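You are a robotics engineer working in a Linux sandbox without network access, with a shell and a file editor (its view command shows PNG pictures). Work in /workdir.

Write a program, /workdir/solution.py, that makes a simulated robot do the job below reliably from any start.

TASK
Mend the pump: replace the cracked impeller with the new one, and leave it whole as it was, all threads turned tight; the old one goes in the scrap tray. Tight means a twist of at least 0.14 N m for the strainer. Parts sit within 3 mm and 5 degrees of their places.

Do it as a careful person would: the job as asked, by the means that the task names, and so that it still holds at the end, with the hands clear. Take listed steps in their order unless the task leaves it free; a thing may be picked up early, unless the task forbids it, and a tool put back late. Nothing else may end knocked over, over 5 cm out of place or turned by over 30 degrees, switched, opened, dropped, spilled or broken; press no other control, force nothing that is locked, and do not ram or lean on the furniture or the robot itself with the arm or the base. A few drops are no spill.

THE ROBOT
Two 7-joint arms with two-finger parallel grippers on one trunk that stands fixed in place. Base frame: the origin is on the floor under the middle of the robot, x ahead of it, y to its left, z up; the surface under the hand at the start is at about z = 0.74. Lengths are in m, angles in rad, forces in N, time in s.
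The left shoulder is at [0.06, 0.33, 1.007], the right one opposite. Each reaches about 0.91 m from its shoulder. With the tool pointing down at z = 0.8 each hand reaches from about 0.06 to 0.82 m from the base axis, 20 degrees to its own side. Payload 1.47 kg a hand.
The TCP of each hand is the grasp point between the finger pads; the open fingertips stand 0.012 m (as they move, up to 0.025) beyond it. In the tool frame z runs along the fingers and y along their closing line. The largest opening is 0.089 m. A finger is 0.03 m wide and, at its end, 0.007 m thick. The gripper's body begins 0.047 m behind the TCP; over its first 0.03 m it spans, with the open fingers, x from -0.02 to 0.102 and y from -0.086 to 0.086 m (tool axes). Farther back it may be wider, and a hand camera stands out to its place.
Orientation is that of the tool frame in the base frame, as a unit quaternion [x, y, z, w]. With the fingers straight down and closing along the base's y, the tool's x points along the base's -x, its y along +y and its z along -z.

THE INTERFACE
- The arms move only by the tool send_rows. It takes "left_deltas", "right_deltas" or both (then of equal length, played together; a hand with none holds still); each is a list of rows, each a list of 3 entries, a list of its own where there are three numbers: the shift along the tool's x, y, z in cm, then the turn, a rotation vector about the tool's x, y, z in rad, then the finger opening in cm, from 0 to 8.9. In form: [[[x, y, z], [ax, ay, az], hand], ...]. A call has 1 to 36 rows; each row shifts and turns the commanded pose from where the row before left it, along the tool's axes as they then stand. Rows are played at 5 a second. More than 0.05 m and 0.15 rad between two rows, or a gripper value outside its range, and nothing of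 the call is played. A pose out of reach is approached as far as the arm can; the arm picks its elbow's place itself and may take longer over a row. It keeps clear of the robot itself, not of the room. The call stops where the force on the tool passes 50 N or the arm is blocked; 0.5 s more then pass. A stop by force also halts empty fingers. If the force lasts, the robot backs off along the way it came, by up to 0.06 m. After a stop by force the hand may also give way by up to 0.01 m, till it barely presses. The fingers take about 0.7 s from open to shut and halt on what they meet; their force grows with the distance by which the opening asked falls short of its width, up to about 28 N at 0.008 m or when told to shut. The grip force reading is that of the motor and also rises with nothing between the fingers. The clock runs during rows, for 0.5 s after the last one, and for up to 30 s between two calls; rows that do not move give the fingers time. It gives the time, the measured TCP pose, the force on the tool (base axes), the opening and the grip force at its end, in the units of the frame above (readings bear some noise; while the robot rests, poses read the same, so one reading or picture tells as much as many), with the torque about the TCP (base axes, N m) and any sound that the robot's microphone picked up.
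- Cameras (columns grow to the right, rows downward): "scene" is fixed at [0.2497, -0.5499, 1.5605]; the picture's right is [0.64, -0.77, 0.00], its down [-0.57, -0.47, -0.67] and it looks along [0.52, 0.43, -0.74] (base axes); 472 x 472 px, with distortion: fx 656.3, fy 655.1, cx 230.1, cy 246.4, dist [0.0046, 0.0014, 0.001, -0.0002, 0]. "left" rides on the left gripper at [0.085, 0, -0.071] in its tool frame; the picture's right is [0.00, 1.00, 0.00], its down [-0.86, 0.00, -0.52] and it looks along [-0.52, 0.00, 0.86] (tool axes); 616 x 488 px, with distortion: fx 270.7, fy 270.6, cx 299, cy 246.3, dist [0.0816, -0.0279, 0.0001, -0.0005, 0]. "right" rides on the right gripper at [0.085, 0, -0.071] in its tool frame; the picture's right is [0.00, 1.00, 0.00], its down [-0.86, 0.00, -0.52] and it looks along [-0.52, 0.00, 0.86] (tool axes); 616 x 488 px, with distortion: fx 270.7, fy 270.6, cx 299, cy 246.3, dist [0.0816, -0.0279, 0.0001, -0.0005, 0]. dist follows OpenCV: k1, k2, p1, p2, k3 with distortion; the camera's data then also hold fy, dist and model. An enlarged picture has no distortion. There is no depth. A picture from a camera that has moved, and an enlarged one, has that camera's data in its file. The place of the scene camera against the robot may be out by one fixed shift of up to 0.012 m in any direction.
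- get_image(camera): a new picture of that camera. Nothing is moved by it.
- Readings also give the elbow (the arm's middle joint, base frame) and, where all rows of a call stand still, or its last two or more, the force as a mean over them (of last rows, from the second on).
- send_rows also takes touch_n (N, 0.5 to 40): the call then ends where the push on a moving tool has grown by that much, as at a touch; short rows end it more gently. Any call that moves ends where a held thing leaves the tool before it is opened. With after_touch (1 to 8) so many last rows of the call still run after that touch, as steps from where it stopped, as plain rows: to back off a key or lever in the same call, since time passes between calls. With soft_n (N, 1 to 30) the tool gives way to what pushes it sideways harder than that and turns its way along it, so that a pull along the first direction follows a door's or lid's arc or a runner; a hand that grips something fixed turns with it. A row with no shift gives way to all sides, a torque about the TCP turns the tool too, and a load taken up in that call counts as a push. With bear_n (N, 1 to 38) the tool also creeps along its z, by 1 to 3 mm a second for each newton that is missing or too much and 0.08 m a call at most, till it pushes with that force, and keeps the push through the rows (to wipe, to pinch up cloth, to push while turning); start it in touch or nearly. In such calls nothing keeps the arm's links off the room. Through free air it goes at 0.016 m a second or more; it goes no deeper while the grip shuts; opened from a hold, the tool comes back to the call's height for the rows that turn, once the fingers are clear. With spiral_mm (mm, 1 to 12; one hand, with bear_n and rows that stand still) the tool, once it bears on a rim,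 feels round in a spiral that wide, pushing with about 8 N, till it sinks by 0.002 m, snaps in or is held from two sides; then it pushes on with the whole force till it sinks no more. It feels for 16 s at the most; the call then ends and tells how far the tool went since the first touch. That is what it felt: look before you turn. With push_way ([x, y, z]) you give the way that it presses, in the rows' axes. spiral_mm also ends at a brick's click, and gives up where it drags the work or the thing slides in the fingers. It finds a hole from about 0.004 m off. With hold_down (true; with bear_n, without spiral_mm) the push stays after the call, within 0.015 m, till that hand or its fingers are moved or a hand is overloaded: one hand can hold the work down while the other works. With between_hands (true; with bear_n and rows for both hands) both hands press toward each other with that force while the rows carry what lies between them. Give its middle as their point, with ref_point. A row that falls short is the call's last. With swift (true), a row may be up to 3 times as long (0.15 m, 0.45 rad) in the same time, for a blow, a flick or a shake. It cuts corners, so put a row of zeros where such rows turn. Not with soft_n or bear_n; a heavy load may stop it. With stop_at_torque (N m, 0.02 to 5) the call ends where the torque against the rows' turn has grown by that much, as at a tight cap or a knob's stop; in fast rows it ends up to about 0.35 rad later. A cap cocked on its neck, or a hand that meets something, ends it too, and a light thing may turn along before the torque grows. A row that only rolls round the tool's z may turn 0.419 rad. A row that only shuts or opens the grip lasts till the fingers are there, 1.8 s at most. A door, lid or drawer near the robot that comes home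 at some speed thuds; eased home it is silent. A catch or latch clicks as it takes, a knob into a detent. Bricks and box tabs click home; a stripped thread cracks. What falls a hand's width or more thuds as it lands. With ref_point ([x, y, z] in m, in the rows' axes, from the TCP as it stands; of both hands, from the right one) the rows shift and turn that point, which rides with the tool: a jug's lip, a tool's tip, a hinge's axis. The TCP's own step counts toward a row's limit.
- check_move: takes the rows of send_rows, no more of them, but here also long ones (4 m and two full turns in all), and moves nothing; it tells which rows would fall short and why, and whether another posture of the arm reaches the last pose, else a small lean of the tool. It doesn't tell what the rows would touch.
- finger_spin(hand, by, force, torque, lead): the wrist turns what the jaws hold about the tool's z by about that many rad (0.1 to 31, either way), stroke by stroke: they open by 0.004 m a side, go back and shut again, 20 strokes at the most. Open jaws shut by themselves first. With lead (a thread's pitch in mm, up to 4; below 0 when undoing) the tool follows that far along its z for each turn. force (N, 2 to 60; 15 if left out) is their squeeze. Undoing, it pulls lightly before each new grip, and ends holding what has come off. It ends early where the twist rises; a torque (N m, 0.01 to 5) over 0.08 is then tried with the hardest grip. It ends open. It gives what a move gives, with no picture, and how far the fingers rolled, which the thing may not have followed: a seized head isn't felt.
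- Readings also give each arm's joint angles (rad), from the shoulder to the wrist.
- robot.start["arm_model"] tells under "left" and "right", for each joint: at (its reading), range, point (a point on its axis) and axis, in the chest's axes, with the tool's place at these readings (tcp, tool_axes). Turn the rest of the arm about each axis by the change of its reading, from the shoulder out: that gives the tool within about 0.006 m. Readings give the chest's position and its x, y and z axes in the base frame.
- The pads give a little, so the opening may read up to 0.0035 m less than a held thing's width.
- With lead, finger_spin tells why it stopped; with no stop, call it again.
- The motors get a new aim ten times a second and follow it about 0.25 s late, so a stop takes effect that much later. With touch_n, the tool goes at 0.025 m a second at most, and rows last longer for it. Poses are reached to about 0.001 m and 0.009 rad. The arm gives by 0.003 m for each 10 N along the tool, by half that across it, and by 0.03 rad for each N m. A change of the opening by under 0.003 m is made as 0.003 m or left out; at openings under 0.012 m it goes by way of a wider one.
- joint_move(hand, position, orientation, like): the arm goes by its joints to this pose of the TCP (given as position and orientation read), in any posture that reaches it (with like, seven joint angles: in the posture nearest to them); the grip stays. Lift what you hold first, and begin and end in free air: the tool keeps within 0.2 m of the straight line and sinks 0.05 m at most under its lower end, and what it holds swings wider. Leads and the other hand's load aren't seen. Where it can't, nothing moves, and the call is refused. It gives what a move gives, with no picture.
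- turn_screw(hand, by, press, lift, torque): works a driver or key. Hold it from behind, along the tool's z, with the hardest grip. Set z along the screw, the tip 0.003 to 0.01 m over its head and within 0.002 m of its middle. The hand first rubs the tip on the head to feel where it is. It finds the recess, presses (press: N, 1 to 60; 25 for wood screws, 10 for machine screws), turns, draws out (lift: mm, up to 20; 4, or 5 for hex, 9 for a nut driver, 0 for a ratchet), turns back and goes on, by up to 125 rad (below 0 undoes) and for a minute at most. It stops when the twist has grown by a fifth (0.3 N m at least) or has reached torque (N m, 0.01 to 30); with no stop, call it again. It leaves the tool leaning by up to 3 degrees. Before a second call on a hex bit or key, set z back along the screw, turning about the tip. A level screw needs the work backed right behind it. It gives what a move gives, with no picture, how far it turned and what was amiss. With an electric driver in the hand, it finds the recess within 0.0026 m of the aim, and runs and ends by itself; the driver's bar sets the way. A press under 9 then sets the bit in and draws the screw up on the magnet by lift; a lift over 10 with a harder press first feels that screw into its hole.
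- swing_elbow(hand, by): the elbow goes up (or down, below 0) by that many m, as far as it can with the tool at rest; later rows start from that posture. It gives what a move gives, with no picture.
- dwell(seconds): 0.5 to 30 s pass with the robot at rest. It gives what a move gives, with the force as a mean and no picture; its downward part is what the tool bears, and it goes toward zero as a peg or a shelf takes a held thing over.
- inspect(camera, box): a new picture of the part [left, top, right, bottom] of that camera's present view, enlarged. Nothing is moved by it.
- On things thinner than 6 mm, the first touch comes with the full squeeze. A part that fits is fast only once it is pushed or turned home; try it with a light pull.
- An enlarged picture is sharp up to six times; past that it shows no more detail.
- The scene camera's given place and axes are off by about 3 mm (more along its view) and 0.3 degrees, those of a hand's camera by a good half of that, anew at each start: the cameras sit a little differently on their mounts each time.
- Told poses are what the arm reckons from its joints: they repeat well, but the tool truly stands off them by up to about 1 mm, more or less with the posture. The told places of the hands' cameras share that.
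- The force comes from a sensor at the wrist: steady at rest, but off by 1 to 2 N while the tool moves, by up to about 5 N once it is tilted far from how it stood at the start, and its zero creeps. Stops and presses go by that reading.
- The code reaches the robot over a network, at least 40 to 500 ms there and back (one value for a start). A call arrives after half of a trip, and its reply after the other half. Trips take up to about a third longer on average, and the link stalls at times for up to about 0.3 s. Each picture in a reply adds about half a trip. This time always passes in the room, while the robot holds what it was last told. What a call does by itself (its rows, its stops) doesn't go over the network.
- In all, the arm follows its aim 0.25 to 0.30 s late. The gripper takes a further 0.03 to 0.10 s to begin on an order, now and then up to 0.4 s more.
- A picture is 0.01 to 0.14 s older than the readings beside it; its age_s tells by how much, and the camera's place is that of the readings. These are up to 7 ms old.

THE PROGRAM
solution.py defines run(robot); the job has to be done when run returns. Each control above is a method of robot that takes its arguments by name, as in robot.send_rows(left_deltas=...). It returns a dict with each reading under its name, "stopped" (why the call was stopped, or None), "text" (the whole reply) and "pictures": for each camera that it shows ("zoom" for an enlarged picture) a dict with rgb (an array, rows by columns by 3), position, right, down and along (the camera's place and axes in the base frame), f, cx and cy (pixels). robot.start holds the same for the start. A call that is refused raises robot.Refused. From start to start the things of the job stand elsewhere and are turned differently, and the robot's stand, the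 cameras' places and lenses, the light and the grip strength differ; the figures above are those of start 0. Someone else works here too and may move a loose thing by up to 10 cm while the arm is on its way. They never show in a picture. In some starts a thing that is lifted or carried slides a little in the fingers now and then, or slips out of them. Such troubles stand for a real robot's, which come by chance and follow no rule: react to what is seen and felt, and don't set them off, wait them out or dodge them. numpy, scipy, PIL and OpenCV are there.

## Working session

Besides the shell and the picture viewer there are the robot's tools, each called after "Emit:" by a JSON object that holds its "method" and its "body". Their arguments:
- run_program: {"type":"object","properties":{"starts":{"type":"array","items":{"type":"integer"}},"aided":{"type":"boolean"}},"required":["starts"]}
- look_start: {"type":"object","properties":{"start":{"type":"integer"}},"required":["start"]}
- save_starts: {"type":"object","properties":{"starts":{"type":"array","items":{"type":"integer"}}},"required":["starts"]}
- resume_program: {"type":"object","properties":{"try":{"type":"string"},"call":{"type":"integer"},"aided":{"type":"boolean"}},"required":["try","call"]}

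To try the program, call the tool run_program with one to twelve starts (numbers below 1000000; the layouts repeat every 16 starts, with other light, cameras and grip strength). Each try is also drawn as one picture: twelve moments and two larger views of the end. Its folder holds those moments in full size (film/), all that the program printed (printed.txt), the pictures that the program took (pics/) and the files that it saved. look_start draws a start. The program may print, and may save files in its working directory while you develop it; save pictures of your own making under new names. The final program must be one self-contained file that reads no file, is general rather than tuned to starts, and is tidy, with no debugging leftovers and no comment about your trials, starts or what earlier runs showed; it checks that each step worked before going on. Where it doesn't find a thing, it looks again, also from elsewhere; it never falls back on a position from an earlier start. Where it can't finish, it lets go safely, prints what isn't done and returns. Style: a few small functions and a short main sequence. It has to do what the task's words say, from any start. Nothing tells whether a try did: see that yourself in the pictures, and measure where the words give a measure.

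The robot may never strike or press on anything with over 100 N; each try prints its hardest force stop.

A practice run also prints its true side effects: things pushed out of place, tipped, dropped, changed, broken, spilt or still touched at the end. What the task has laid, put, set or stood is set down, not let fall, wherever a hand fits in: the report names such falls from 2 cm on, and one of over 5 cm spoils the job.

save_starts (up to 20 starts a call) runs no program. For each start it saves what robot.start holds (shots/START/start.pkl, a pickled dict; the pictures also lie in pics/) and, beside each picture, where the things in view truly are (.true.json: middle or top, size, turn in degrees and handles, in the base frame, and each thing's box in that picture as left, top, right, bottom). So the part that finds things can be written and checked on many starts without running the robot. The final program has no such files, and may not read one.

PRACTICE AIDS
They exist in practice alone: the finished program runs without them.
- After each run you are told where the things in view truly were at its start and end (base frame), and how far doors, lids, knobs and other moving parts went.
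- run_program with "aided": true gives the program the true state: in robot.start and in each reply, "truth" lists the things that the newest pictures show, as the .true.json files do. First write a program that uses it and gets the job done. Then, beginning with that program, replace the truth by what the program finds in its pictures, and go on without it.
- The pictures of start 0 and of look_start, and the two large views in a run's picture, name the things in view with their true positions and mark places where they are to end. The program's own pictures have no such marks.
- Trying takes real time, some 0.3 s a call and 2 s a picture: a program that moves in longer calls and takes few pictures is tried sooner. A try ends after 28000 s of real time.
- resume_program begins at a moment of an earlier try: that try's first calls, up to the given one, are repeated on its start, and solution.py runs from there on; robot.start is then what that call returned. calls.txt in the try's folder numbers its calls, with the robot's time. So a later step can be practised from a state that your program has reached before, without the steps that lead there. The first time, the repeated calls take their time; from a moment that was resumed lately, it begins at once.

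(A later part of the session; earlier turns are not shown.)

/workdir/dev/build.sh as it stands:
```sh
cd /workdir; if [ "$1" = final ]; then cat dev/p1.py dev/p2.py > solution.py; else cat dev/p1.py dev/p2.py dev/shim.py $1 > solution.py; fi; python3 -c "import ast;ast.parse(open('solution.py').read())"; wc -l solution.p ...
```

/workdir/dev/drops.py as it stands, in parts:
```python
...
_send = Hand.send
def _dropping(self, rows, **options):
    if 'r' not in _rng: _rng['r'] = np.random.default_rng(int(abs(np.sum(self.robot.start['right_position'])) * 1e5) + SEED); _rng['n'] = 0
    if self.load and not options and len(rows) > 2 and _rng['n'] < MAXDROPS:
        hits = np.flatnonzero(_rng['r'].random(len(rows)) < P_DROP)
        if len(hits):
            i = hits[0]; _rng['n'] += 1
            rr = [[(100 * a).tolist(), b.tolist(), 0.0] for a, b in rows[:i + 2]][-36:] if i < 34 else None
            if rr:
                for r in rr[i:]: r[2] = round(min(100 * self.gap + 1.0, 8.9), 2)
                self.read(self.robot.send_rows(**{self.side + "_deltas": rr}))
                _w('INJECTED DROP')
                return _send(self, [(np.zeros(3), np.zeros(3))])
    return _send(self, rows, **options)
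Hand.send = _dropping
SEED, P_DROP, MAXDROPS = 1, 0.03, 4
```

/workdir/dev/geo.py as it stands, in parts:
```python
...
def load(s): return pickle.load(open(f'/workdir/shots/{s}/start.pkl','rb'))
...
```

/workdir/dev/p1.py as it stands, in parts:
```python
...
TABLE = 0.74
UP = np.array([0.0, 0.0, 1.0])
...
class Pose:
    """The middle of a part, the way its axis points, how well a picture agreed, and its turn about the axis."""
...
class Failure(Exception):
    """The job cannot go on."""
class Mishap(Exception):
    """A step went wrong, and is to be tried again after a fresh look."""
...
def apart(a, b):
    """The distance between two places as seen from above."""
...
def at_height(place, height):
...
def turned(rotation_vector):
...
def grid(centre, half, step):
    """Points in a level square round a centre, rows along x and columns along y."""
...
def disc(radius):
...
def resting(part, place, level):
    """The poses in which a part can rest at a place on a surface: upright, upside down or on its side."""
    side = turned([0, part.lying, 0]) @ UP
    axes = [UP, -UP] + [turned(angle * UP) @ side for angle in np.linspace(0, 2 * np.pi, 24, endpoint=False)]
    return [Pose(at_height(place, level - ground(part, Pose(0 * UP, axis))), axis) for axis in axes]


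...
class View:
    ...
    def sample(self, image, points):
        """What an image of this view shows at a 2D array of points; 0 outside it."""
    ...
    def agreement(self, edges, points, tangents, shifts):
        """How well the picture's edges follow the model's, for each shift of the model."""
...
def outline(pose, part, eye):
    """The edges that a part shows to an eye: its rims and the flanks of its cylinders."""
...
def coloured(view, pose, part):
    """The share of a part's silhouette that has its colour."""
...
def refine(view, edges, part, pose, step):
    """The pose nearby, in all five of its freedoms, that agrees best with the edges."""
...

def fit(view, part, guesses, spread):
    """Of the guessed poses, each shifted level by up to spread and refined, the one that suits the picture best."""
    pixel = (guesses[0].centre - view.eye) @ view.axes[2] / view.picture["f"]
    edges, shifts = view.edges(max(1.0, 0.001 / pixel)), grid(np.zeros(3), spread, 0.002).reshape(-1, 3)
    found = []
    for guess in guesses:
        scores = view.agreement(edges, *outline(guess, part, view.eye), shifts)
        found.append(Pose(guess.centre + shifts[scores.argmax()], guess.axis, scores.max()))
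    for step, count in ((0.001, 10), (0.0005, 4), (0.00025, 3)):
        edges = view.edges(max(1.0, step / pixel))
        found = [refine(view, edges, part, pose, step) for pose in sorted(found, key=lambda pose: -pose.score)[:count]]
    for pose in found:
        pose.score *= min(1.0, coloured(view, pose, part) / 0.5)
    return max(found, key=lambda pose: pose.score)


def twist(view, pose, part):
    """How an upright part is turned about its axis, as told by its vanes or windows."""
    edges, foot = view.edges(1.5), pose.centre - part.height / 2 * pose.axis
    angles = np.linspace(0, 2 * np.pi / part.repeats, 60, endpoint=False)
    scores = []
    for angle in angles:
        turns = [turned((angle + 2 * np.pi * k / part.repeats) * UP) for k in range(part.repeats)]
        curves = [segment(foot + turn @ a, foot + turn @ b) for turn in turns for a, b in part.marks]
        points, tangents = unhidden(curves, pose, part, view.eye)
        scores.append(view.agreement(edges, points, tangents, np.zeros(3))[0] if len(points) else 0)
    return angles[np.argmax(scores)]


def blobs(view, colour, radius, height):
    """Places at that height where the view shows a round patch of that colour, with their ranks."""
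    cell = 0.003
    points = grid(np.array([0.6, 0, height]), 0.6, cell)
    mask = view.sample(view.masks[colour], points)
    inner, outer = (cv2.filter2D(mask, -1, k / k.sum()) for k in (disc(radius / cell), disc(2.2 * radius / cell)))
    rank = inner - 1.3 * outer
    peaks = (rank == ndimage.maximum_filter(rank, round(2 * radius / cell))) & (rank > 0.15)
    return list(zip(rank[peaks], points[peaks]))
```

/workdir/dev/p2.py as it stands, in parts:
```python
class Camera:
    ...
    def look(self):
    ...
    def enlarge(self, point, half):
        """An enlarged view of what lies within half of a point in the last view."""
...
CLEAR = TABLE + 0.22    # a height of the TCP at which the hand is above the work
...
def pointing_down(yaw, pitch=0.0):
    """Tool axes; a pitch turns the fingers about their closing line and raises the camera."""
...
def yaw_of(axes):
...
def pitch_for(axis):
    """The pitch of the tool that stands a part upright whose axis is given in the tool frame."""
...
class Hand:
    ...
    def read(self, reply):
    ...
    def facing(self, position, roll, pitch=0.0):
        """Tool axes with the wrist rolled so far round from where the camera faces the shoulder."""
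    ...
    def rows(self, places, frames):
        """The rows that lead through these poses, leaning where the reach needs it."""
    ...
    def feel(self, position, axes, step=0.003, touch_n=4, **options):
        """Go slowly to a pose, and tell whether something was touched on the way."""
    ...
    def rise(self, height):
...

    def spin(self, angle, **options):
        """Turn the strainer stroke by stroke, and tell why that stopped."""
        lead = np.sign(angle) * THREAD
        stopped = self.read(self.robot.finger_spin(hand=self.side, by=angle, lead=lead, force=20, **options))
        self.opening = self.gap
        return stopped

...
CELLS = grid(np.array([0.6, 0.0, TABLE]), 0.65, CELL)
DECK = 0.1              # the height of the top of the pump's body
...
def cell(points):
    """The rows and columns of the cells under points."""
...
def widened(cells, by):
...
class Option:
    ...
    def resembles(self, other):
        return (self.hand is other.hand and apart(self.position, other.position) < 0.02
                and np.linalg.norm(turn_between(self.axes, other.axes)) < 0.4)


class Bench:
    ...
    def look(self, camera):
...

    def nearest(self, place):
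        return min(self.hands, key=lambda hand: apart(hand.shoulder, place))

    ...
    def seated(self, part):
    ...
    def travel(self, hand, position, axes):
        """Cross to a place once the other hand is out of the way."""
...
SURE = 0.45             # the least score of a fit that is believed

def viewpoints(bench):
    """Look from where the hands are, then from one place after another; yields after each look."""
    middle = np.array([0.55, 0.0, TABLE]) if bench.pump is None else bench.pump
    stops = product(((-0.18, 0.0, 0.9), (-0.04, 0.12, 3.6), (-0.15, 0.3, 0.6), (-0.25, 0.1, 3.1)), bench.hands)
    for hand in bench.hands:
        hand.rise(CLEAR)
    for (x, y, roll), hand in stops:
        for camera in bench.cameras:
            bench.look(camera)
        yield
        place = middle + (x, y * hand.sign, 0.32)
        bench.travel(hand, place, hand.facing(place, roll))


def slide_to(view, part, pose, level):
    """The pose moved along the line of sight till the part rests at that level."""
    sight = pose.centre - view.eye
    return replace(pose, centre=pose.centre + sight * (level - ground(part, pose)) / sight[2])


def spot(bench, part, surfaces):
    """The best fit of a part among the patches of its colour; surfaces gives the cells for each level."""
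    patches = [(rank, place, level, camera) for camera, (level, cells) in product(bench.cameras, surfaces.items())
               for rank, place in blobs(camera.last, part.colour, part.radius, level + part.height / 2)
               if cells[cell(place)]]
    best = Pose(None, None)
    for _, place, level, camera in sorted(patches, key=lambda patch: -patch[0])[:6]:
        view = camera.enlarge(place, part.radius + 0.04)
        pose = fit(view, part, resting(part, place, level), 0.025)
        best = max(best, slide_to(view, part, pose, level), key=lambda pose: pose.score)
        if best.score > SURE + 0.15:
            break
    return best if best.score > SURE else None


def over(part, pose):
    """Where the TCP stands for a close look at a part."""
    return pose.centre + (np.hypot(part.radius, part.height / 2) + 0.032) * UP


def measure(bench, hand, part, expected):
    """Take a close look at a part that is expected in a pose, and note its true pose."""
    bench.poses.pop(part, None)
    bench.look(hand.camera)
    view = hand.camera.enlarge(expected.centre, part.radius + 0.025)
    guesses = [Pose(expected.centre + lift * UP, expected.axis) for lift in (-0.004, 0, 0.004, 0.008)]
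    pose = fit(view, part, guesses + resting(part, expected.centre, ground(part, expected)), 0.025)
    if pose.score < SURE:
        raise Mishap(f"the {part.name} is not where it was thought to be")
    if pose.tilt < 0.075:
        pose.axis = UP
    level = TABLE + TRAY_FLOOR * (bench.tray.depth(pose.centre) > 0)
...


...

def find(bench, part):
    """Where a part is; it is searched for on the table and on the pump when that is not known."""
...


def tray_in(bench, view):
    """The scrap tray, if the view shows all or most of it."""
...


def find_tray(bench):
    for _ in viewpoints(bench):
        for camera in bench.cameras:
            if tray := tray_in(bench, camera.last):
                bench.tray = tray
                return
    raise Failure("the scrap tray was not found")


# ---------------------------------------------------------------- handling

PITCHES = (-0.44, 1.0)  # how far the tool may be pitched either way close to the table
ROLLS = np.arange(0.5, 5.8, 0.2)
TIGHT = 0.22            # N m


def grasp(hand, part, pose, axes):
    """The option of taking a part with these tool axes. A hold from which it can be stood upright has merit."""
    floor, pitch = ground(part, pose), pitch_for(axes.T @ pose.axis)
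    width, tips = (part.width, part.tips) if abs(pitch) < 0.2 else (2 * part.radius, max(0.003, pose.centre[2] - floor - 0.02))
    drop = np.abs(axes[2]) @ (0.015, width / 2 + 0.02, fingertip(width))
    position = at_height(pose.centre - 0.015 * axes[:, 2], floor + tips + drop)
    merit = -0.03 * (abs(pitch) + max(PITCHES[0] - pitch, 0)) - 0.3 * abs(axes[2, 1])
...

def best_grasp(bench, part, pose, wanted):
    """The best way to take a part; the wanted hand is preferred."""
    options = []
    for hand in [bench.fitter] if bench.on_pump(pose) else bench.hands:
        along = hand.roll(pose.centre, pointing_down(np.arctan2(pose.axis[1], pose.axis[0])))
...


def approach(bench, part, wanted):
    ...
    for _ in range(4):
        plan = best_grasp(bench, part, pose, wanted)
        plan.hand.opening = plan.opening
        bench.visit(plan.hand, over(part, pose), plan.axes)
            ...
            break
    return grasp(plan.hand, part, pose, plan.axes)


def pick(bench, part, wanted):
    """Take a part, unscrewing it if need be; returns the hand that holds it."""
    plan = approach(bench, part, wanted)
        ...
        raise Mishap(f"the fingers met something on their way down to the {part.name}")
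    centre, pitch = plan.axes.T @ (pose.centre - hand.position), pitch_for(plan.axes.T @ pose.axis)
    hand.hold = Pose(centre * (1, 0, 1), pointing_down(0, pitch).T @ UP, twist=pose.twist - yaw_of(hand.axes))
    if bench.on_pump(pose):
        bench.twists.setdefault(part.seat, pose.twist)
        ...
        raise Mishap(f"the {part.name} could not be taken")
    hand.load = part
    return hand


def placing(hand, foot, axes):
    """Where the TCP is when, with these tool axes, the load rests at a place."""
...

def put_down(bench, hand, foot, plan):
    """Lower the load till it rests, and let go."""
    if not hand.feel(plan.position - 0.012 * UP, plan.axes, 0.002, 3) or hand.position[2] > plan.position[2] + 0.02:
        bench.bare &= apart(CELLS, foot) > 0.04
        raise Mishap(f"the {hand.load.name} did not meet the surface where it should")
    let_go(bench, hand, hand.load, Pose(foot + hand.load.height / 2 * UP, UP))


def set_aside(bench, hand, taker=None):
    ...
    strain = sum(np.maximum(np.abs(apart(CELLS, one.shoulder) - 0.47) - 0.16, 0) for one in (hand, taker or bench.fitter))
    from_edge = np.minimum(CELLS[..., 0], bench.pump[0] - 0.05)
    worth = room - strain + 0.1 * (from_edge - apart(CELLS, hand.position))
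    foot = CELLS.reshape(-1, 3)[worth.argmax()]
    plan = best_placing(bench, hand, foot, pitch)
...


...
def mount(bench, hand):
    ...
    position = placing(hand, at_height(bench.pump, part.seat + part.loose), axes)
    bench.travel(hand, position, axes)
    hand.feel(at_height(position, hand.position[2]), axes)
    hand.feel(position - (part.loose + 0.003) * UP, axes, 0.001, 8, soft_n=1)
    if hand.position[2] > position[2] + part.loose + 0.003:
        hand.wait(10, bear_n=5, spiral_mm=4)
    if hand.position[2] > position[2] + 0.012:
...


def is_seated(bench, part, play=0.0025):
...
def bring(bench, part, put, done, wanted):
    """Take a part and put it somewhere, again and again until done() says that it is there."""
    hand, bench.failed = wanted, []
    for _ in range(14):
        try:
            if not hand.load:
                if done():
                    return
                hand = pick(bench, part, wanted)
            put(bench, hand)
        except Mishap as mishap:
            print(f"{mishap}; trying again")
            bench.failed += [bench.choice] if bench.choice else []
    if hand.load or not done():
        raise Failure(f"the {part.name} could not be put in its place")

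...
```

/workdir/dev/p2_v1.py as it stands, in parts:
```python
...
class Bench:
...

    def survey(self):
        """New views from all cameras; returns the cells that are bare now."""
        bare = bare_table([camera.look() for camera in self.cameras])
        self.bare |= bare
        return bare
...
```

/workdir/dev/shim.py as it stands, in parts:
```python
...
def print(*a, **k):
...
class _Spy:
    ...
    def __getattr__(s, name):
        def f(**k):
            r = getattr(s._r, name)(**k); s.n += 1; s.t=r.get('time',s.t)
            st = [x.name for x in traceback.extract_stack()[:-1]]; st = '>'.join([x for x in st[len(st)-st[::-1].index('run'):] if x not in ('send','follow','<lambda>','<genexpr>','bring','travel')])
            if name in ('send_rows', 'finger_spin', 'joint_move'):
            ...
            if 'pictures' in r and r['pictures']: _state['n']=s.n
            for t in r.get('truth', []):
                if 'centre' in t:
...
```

View /workdir/dev/m.png

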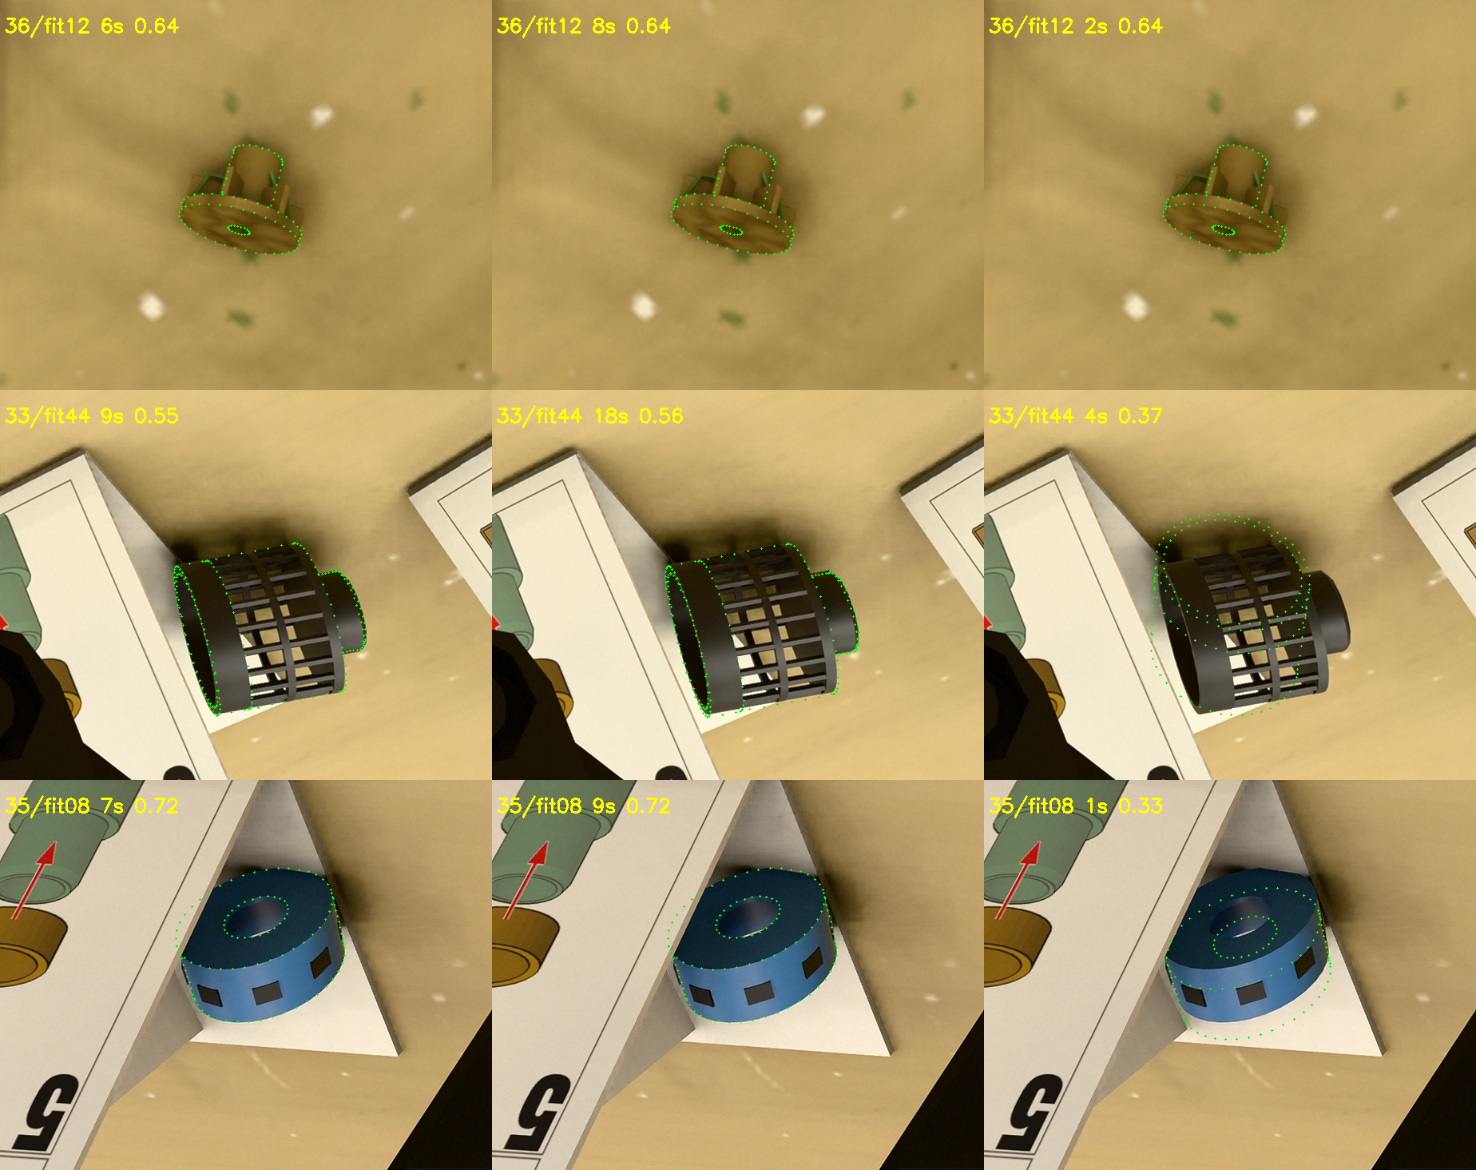

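```bash
cd /workdir && python3 - <<'EOF'
s=open('dev/p1.py').read()
s=s.replace("np.linspace(0, 2 * np.pi, 24, endpoint=False)]\n    return [Pose(at_height","np.linspace(0, 2 * np.pi, 36, endpoint=False)]\n    return [Pose(at_height")
a=s.index("def fit("); b=s.index("def twist(")
s=s[:a]+'''def fit(view, part, guesses, spread):
    """Of the guessed poses, each shifted level by up to spread and refined, the one that suits the picture best."""
    pixel, coarse = (guesses[0].centre - view.eye) @ view.axes[2] / view.picture["f"], part.radius / 32
    edges, shifts = view.edges(max(1.0, coarse / pixel)), grid(np.zeros(3), spread, 2 * coarse).reshape(-1, 3)
    found = []
    for guess in guesses:
        scores = view.agreement(edges, *outline(guess, part, view.eye), shifts)
        found.append(Pose(guess.centre + shifts[scores.argmax()], guess.axis, scores.max()))
    for step, count in ((coarse, 12), (0.0005, 5), (0.00025, 3)):
        edges = view.edges(max(1.0, step / pixel))
        found = [refine(view, edges, part, pose, step) for pose in sorted(found, key=lambda pose: -pose.score)[:count]]
    for pose in found:
        pose.score *= min(1.0, coloured(view, pose, part) / 0.5)
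    return max(found, key=lambda pose: pose.score)


'''+s[b:]
a=s.index("def blobs(")
s=s[:a]+'''def patches(view, part, level):
    """Where the view shows a patch like a part on that level, with a rank: higher with bare table round it."""
    size = part.radius / 0.003
    points = grid(np.array([0.6, 0, level + part.height / 2]), 0.6, 0.003)

    def share(colour, radius):
        return cv2.filter2D(view.sample(view.masks[colour], points), -1, disc(radius) / disc(radius).sum())

    rank = share(part.colour, size) - 1.3 * share(part.colour, 2.2 * size)
    peaks = (rank == ndimage.maximum_filter(rank, round(2 * size))) & (rank > 0.15)
    return zip((rank + 0.5 * share("table", 3 * size))[peaks], points[peaks])
'''
open('dev/p1.py','w').write(s)

s=open('dev/p2.py').read()
a=s.index("def viewpoints("); b=s.index("def slide_to(")
s=s[:a]+'''def viewpoints(bench):
    """Look from where the hands are, then from one place after another; yields after each look."""
    for hand in bench.hands:
        hand.rise(CLEAR)
    yield bench.survey()
    middle = np.array([0.55, 0.0, TABLE]) if bench.pump is None else bench.pump
    stops = ((-0.18, 0.0, 0.9), (-0.04, 0.14, 3.9), (-0.1, 0.3, 0.5), (-0.25, 0.1, 3.1))
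    for hand, (x, y, roll) in product(sorted(bench.hands, key=lambda hand: apart(hand.shoulder, middle)), stops):
        place = middle + (x, y * hand.sign, 0.32)
        with suppress(Mishap):
            bench.travel(hand, place, hand.facing(place, roll))
        yield bench.survey()


'''+s[b:]
s=s.replace('''    def nearest(self, place):''','''    def survey(self):
        return [self.look(camera) for camera in self.cameras]

    def nearest(self, place):''')
a=s.index("def spot("); b=s.index("def over(")
s=s[:a]+'''def spot(bench, part, surfaces):
    """The best fit of a part among the patches of its colour; surfaces gives the cells for each level."""
    found = [(rank, place, level, camera) for camera, level in product(bench.cameras, surfaces)
             for rank, place in patches(camera.last, part, level) if surfaces[level][cell(place)]]
    best = None
    for _, place, level, camera in sorted(found, key=lambda patch: -patch[0])[:7]:
        view = camera.enlarge(place, 3.2 * part.radius)
        pose = slide_to(view, part, fit(view, part, resting(part, place, level), 1.4 * part.radius), level)
        if pose.score > (best.score if best else SURE) and surfaces[level][cell(pose.centre)]:
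            best = pose
            if best.score > SURE + 0.17:
                break
    return best


'''+s[b:]
s=s.replace("    if pose.tilt < 0.075:\n","    if pose.tilt < 0.15:\n")
a=s.index("def find(bench"); b=s.index("def tray_in(")
s=s[:a]+'''def surfaces_for(bench, part, but):
    """The cells in which a part may lie, for the table, the pump's body and its own seat; none at the place but."""
    from_pump, allowed = apart(CELLS, bench.pump), apart(CELLS, but) > 0.025
    table = (widened(widened(bench.bare, 0.06), -0.05) > 0) | (from_pump < 0.15)
    return {TABLE: allowed & table & (from_pump > 0.04) & (from_pump < 0.6),
            TABLE + DECK: allowed & (from_pump > 0.025) & (from_pump < 0.075),
            part.seat: allowed & (from_pump < 0.025)}


def find(bench, part):
    """Where a part is. When that is not known it is searched for, and a find is checked from right above."""
    if part in bench.poses:
        return bench.poses[part]
    pose = None
    for _ in viewpoints(bench):
        if pose := spot(bench, part, surfaces_for(bench, part, but=pose.centre if pose else (0, 0))):
            bench.poses[part] = pose
            plan = best_grasp(bench, part, bench.fitter)
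            with suppress(Mishap):
                plan.hand.opening = plan.opening
                bench.travel(plan.hand, over(part, pose), plan.axes)
                return measure(bench, plan.hand, part, pose)
            bench.poses.pop(part, None)
    raise Failure(f"the {part.name} was not found")


'''+s[b:]
s=s.replace('''def find_tray(bench):
    for _ in viewpoints(bench):
        for camera in bench.cameras:
            if tray := tray_in(bench, camera.last):
                bench.tray = tray
                return
    raise Failure("the scrap tray was not found")
''','''def find_tray(bench):
    for views in viewpoints(bench):
        for view in views:
            if tray := tray_in(bench, view):
                bench.tray = tray
                return
    raise Failure("the scrap tray was not found")


def has_slid(hand):
    """Look at the load; where it has plainly slid or swung in the fingers, note how they hold it now."""
    part, held = hand.load, Pose(hand.position + hand.axes @ hand.hold.centre, hand.axes @ hand.hold.axis)
    hand.camera.look()
    view = hand.camera.enlarge(held.centre - 0.01 * UP, part.radius + 0.025)
    swings = [turned(angle * hand.axes[:, 1]) @ held.axis for angle in np.linspace(-1.5, 1.5, 13)]
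    pose = fit(view, part, [Pose(held.centre - drop * UP, axis) for drop in (0.005, 0.015, 0.025) for axis in swings], 0.015)
    if pose.score < max(SURE, fit(view, part, [held], 0.002).score + 0.08):
        return False
    print(f"the {part.name} has slid in the fingers")
    hand.note_hold(replace(pose, twist=hand.hold.twist + yaw_of(hand.axes)), hand.axes)
    return True
''')
s=s.replace('''    def spin(self''','''    def note_hold(self, pose, axes):
        """Note the pose of a part between the fingers, which stand with these axes and centre it."""
        centre, pitch = axes.T @ (pose.centre - self.position), pitch_for(axes.T @ pose.axis)
        self.hold = Pose(centre * (1, 0, 1), pointing_down(0, pitch).T @ UP, twist=pose.twist - yaw_of(self.axes))

    def spin(self''')
s=s.replace('''def best_grasp(bench, part, pose, wanted):
    """The best way to take a part; the wanted hand is preferred."""
    options = []
''','''def best_grasp(bench, part, wanted):
    """The best way to take a part; the wanted hand is preferred."""
    options, pose = [], bench.poses[part]
''')
s=s.replace("        plan = best_grasp(bench, part, pose, wanted)\n","        plan = best_grasp(bench, part, wanted)\n")
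s=s.replace('''            break
    return grasp(plan.hand, part, pose, plan.axes)
''','''            break
    if is_seated(bench, part, 0.005):
        pose.centre = bench.seated(part).centre
    return grasp(plan.hand, part, pose, plan.axes)
''')
s=s.replace('''    centre, pitch = plan.axes.T @ (pose.centre - hand.position), pitch_for(plan.axes.T @ pose.axis)
    hand.hold = Pose(centre * (1, 0, 1), pointing_down(0, pitch).T @ UP, twist=pose.twist - yaw_of(hand.axes))
''','''    hand.note_hold(pose, plan.axes)
''')
s=s.replace('''    """Take a part, unscrewing it if need be; returns the hand that holds it."""''','''    """Take a part, unscrewing it if need be, and lift it off; returns the hand that holds it."""''')
s=s.replace('''    hand.load = part
    return hand
''','''    hand.load = part
    hand.rise(hand.position[2] + 0.04)
    has_slid(hand)
    return hand
''')
s=s.replace('''def put_down(bench, hand, foot, plan):
    """Lower the load till it rests, and let go."""
    if not hand.feel(plan.position - 0.012 * UP, plan.axes, 0.002, 3) or hand.position[2] > plan.position[2] + 0.02:
        bench.bare &= apart(CELLS, foot) > 0.04
        raise Mishap(f"the {hand.load.name} did not meet the surface where it should")
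''','''def put_down(bench, hand, foot, plan):
    """Lower the load till it is felt to rest, and let go."""
    hand.feel(plan.position - 0.02 * UP, plan.axes, 0.002, 3)
''')
s=s.replace('''    from_edge = np.minimum(CELLS[..., 0], bench.pump[0] - 0.05)
    worth = room - strain + 0.1 * (from_edge - apart(CELLS, hand.position))
''','''    worth = room - strain - 0.1 * (apart(CELLS, hand.position) + np.abs(CELLS[..., 0] - bench.pump[0] + 0.12))
''')
s=s.replace('''    bench.travel(hand, position, axes)
    hand.feel(at_height(position, hand.position[2]), axes)
''','''    bench.travel(hand, position, axes)
    if has_slid(hand):
        return
    hand.feel(at_height(position, hand.position[2]), axes)
''')
s=s.replace('''            bench.failed += [bench.choice] if bench.choice else []
''','''            bench.failed.append(bench.choice)
            bench.poses.pop(part, None)
''')
s=s.replace("    hand, bench.failed = wanted, []\n","    hand, bench.failed = wanted, []\n")
s=s.replace('''        try:
            if not hand.load:
                if done():
                    return
                hand = pick(bench, part, wanted)
            put(bench, hand)
''','''        try:
            if not bench.holder():
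                if done():
                    return
                pick(bench, part, wanted)
            put(bench, bench.holder())
''').replace("    hand, bench.failed = wanted, []\n","    bench.failed = []\n").replace("    if hand.load or not done():\n        raise Failure","    if bench.holder() or not done():\n        raise Failure")
s=s.replace('''    """Take a part, unscrewing it if need be, and lift it off; returns the hand that holds it."""''','''    """Take a part, unscrewing it if need be, and lift it off."""''').replace("    has_slid(hand)\n    return hand\n","    has_slid(hand)\n")
s=s.replace('''    def nearest(self, place):''','''    def holder(self):
        return next((hand for hand in self.hands if hand.load), None)

    def nearest(self, place):''')
s=s.replace('''        return (self.hand is other.hand and apart''','''        return (other is not None and self.hand is other.hand and apart''')
open('dev/p2.py','w').write(s)
s=open('dev/drops.py').read()
s=s.replace("SEED, P_DROP, MAXDROPS = 1, 0.03, 4","SEED, P_DROP, MAXDROPS = 2, 0.03, 4")
s=s.replace("""                return _send(self, [(np.zeros(3), np.zeros(3))])
""","""                _send(self, [(np.zeros(3), np.zeros(3))])
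                rest = rows[i + 2:]
                return _send(self, rest) if rest else ''
""")
open('dev/drops.py','w').write(s)
EOF
sed -i "s/if x not in ('send','follow','<lambda>','<genexpr>','bring','travel')/if x not in ('send','follow','<lambda>','<genexpr>','bring','travel','_dropping','set_opening','wait','is_seated')/; s/^            for t in r.get('truth', \[\]):/            for t in r.get('truth', []):\n                if t['name']=='leaflet': continue/" dev/shim.py; sh dev/build.sh dev/drops.py
```

```text
1091 solution.py
```

Emit:
{"method": "run_program", "body": {"starts": [33,34,35,36,38,39,40,41], "aided": true}}

```text
start 33: the program ran to its end; ended at 603 s after 226 calls; force stops 0; side effects: none; picture: runs/015_start33/film.png
truly, at the start (base frame, m): new impeller middle [0.43, -0.098, 0.751], turned -15.0 degrees; pump cover middle [0.62, -0.04, 0.878], turned -90.0 degrees; strainer middle [0.62, -0.04, 0.883], turned -90.0 degrees; scrap tray top [0.642, 0.169, 0.744], turned -109.0 degrees; call insert middle [0.315, 0.12, 0.771], turned -86.0 degrees; mouthpiece middle [0.6, -0.44, 0.754], turned -90.0 degrees
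truly, at the end (base frame, m): pump cover middle [0.62, -0.04, 0.878], turned -135.0 degrees; strainer middle [0.62, -0.04, 0.883], turned -157.0 degrees; cracked impeller middle [0.635, 0.17, 0.755], turned -82.0 degrees; scrap tray top [0.642, 0.169, 0.744], turned -109.0 degrees; scrap tray middle [0.642, 0.169, 0.751], turned -109.0 degrees; leaflet middle [0.929, -0.112, 0.873], turned -80.0 degrees; call insert middle [0.315, 0.12, 0.771], turned -86.0 degrees
the pump cover slipped out of the fingers; trying again
the cracked impeller slipped out of the fingers; trying again
the cracked impeller slipped out of the fingers; trying again
the cracked impeller slipped out of the fingers; trying again
The pump is mended.

start 34: the program ran to its end; ended at 742 s after 300 calls; force stops 0; side effects: none; picture: runs/015_start34/film.png
truly, at the start (base frame, m): new impeller middle [0.546, -0.161, 0.751], turned -167.0 degrees; pump cover middle [0.67, -0.04, 0.878], turned -90.0 degrees; strainer middle [0.67, -0.04, 0.883], turned -90.0 degrees; scrap tray top [0.601, 0.125, 0.744], turned -101.0 degrees; call insert middle [0.365, 0.12, 0.771], turned -86.0 degrees; scrap tray middle [0.601, 0.125, 0.751], turned -101.0 degrees
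truly, at the end (base frame, m): pump cover middle [0.67, -0.04, 0.878], turned 135.0 degrees; strainer middle [0.67, -0.04, 0.883], turned -83.0 degrees; cracked impeller middle [0.6, 0.122, 0.755], turned -76.0 degrees; scrap tray top [0.601, 0.125, 0.744], turned -101.0 degrees; leaflet middle [0.875, -0.136, 0.873], turned -79.0 degrees; scrap tray middle [0.601, 0.125, 0.751], turned -101.0 degrees; call insert middle [0.365, 0.12, 0.771], turned -86.0 degrees
the new impeller slipped out of the fingers; trying again
the new impeller is not where it was thought to be; trying again
the new impeller slipped out of the fingers; trying again
the pump cover slipped out of the fingers; trying again
the pump cover slipped out of the fingers; trying again
The pump is mended.

start 35: the program ran to its end; ended at 1082 s after 514 calls; force stops 0; side effects: call mouth was pushed out of place; picture: runs/015_start35/film.png
truly, at the start (base frame, m): new impeller middle [0.624, -0.273, 0.751], turned 6.0 degrees; pump cover middle [0.62, -0.04, 0.878], turned -90.0 degrees; strainer middle [0.62, -0.04, 0.883], turned -90.0 degrees; scrap tray top [0.695, 0.165, 0.744], turned -76.0 degrees; call insert middle [0.315, 0.12, 0.771], turned -86.0 degrees
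truly, at the end (base frame, m): new impeller middle [0.624, -0.273, 0.751], turned 6.0 degrees; pump cover middle [0.478, 0.479, 0.763], turned -94.0 degrees; strainer middle [0.5, -0.161, 0.772], turned -31.0 degrees; cracked impeller middle [0.705, 0.173, 0.757], turned -35.0 degrees; scrap tray top [0.695, 0.165, 0.744], turned -76.0 degrees; mouthpiece middle [0.381, -0.217, 0.754], turned -82.0 degrees; call insert middle [0.315, 0.12, 0.771], turned -86.0 degrees; call barrel middle [0.57, -0.52, 0.776], turned -90.0 degrees
the pump cover slipped out of the fingers; trying again
the cracked impeller slipped out of the fingers; trying again
the cracked impeller is not where it was thought to be; trying again
the cracked impeller is not where it was thought to be; trying again
the cracked impeller is not where it was thought to be; trying again
the cracked impeller is not where it was thought to be; trying again
the cracked impeller is not where it was thought to be; trying again
the cracked impeller is not where it was thought to be; trying again
the cracked impeller is not where it was thought to be; trying again
the cracked impeller has slid in the fingers
the cracked impeller is not where it was thought to be; trying again
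the cracked impeller is not where it was thought to be; trying again
the cracked impeller is not where it was thought to be; trying again
the cracked impeller is not where it was thought to be; trying again
the cracked impeller is not where it was thought to be; trying again
Stopped, as the cracked impeller could not be put in its place. Not done: scrap the cracked impeller, fit the new impeller, put the cover back, screw the strainer on.

start 36: the program ran to its end; ended at 926 s after 337 calls; force stops 0; side effects: none; picture: runs/015_start36/film.png
truly, at the start (base frame, m): new impeller middle [0.473, -0.183, 0.751], turned -25.0 degrees; pump cover middle [0.67, -0.14, 0.878], turned -90.0 degrees; strainer middle [0.67, -0.14, 0.883], turned -90.0 degrees; scrap tray top [0.693, 0.07, 0.744], turned -51.0 degrees; call insert middle [0.365, 0.02, 0.771], turned -86.0 degrees
truly, at the end (base frame, m): pump cover middle [0.67, -0.139, 0.878], turned 178.0 degrees; strainer middle [0.67, -0.14, 0.883], turned 3.0 degrees; cracked impeller middle [0.695, 0.072, 0.755], turned 81.0 degrees; scrap tray top [0.693, 0.07, 0.744], turned -51.0 degrees; leaflet middle [0.925, -0.145, 0.873], turned -94.0 degrees; scrap tray middle [0.693, 0.07, 0.751], turned -51.0 degrees; call insert middle [0.365, 0.02, 0.771], turned -86.0 degrees
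the pump cover slipped out of the fingers; trying again
the cracked impeller slipped out of the fingers; trying again
the fingers met something on their way down to the cracked impeller; trying again
the fingers met something on their way down to the cracked impeller; trying again
the fingers met something on their way down to the cracked impeller; trying again
the fingers met something on their way down to the cracked impeller; trying again
the cracked impeller slipped out of the fingers; trying again
the new impeller slipped out of the fingers; trying again
the new impeller slipped out of the fingers; trying again
the new impeller is not where it was thought to be; trying again
The pump is mended.

start 38: the program ran to its end; ended at 1031 s after 409 calls; force stops 0; side effects: call mouth tipped; call mouth was pushed out of place; picture: runs/015_start38/film.png
truly, at the start (base frame, m): new impeller middle [0.652, -0.196, 0.751], turned 161.0 degrees; pump cover middle [0.57, 0.01, 0.878], turned -90.0 degrees; strainer middle [0.57, 0.01, 0.883], turned -90.0 degrees; scrap tray top [0.556, 0.198, 0.744], turned -67.0 degrees; call insert middle [0.265, 0.17, 0.771], turned -86.0 degrees
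truly, at the end (base frame, m): new impeller middle [0.652, -0.196, 0.751], turned 161.0 degrees; pump cover middle [0.434, 0.109, 0.756], turned -88.0 degrees; strainer middle [0.45, -0.121, 0.772], turned 0.0 degrees; cracked impeller middle [0.555, 0.181, 0.755], turned -71.0 degrees; scrap tray top [0.556, 0.198, 0.744], turned -67.0 degrees; call insert middle [0.265, 0.17, 0.771], turned -86.0 degrees
the strainer has slid in the fingers
the cracked impeller slipped out of the fingers; trying again
the cracked impeller is not where it was thought to be; trying again
the cracked impeller is not where it was thought to be; trying again
the cracked impeller is not where it was thought to be; trying again
the cracked impeller is not where it was thought to be; trying again
the cracked impeller is not where it was thought to be; trying again
the cracked impeller is not where it was thought to be; trying again
the cracked impeller is not where it was thought to be; trying again
the cracked impeller slipped out of the fingers; trying again
Stopped, as the cracked impeller was not found. Not done: scrap the cracked impeller, fit the new impeller, put the cover back, screw the strainer on.

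start 39: the program ran to its end; ended at 434 s after 182 calls; force stops 0; side effects: pump cover on the floor; picture: runs/015_start39/film.png
truly, at the start (base frame, m): new impeller middle [0.594, -0.135, 0.751], turned -106.0 degrees; pump cover middle [0.62, 0.06, 0.878], turned -90.0 degrees; strainer middle [0.62, 0.06, 0.883], turned -90.0 degrees; scrap tray top [0.676, 0.309, 0.744], turned -67.0 degrees; call insert middle [0.315, 0.22, 0.771], turned -86.0 degrees
truly, at the end (base frame, m): new impeller middle [0.594, -0.135, 0.751], turned -106.0 degrees; pump cover middle [0.267, 0.237, 0.023], turned 138.0 degrees; strainer middle [0.28, 0.04, 0.772], turned -20.0 degrees; cracked impeller middle [0.62, 0.06, 0.879], turned -92.0 degrees; scrap tray top [0.676, 0.309, 0.744], turned -67.0 degrees; call insert middle [0.315, 0.22, 0.771], turned -86.0 degrees
the strainer slipped out of the fingers; trying again
the pump cover slipped out of the fingers; trying again
the pump cover slipped out of the fingers; trying again
the pump cover slipped out of the fingers; trying again
Stopped, as the pump cover was not found. Not done: take off the cover, scrap the cracked impeller, fit the new impeller, put the cover back, screw the strainer on.

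start 40: the program ran to its end; ended at 1346 s after 684 calls; force stops 0; side effects: call mouth tipped; call mouth was pushed out of place; impeller old was dropped, not set down; picture: runs/015_start40/film.png
truly, at the start (base frame, m): new impeller middle [0.714, -0.151, 0.751], turned -175.0 degrees; pump cover middle [0.62, -0.09, 0.878], turned -90.0 degrees; strainer middle [0.62, -0.09, 0.883], turned -90.0 degrees; scrap tray top [0.666, 0.08, 0.744], turned -86.0 degrees; call insert middle [0.315, 0.07, 0.771], turned -86.0 degrees
truly, at the end (base frame, m): new impeller middle [0.714, -0.151, 0.751], turned -175.0 degrees; pump cover middle [0.5, 0.045, 0.756], turned -95.0 degrees; strainer middle [0.509, -0.196, 0.772], turned -138.0 degrees; cracked impeller middle [0.75, 0.071, 0.756], turned -31.0 degrees; scrap tray top [0.666, 0.08, 0.744], turned -86.0 degrees; call insert middle [0.315, 0.07, 0.771], turned -86.0 degrees; scrap tray middle [0.666, 0.08, 0.751], turned -86.0 degrees
the strainer slipped out of the fingers; trying again
the cracked impeller slipped out of the fingers; trying again
the cracked impeller is not where it was thought to be; trying again
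the cracked impeller is not where it was thought to be; trying again
the cracked impeller is not where it was thought to be; trying again
the cracked impeller is not where it was thought to be; trying again
the cracked impeller is not where it was thought to be; trying again
the cracked impeller is not where it was thought to be; trying again
the cracked impeller is not where it was thought to be; trying again
the cracked impeller is not where it was thought to be; trying again
the cracked impeller slipped out of the fingers; trying again
Stopped, as the cracked impeller was not found. Not done: scrap the cracked impeller, fit the new impeller, put the cover back, screw the strainer on.

start 41: the program ran to its end; ended at 463 s after 137 calls; force stops 0; side effects: none; picture: runs/015_start41/film.png
truly, at the start (base frame, m): new impeller middle [0.522, -0.331, 0.751], turned -113.0 degrees; pump cover middle [0.62, -0.04, 0.878], turned -90.0 degrees; strainer middle [0.62, -0.04, 0.883], turned -90.0 degrees; scrap tray top [0.589, 0.203, 0.744], turned -89.0 degrees; call insert middle [0.315, 0.12, 0.771], turned -86.0 degrees
truly, at the end (base frame, m): new impeller middle [0.522, -0.331, 0.751], turned -113.0 degrees; pump cover middle [0.62, -0.04, 0.878], turned -90.0 degrees; strainer middle [0.747, -0.531, 0.769], turned 134.0 degrees; scrap tray top [0.589, 0.203, 0.744], turned -89.0 degrees; call insert middle [0.315, 0.12, 0.771], turned -86.0 degrees; scrap tray middle [0.589, 0.203, 0.751], turned -89.0 degrees
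the strainer slipped out of the fingers; trying again
Stopped, as the strainer was not found. Not done: take off the strainer, take off the cover, scrap the cracked impeller, fit the new impeller, put the cover back, screw the strainer on.
```

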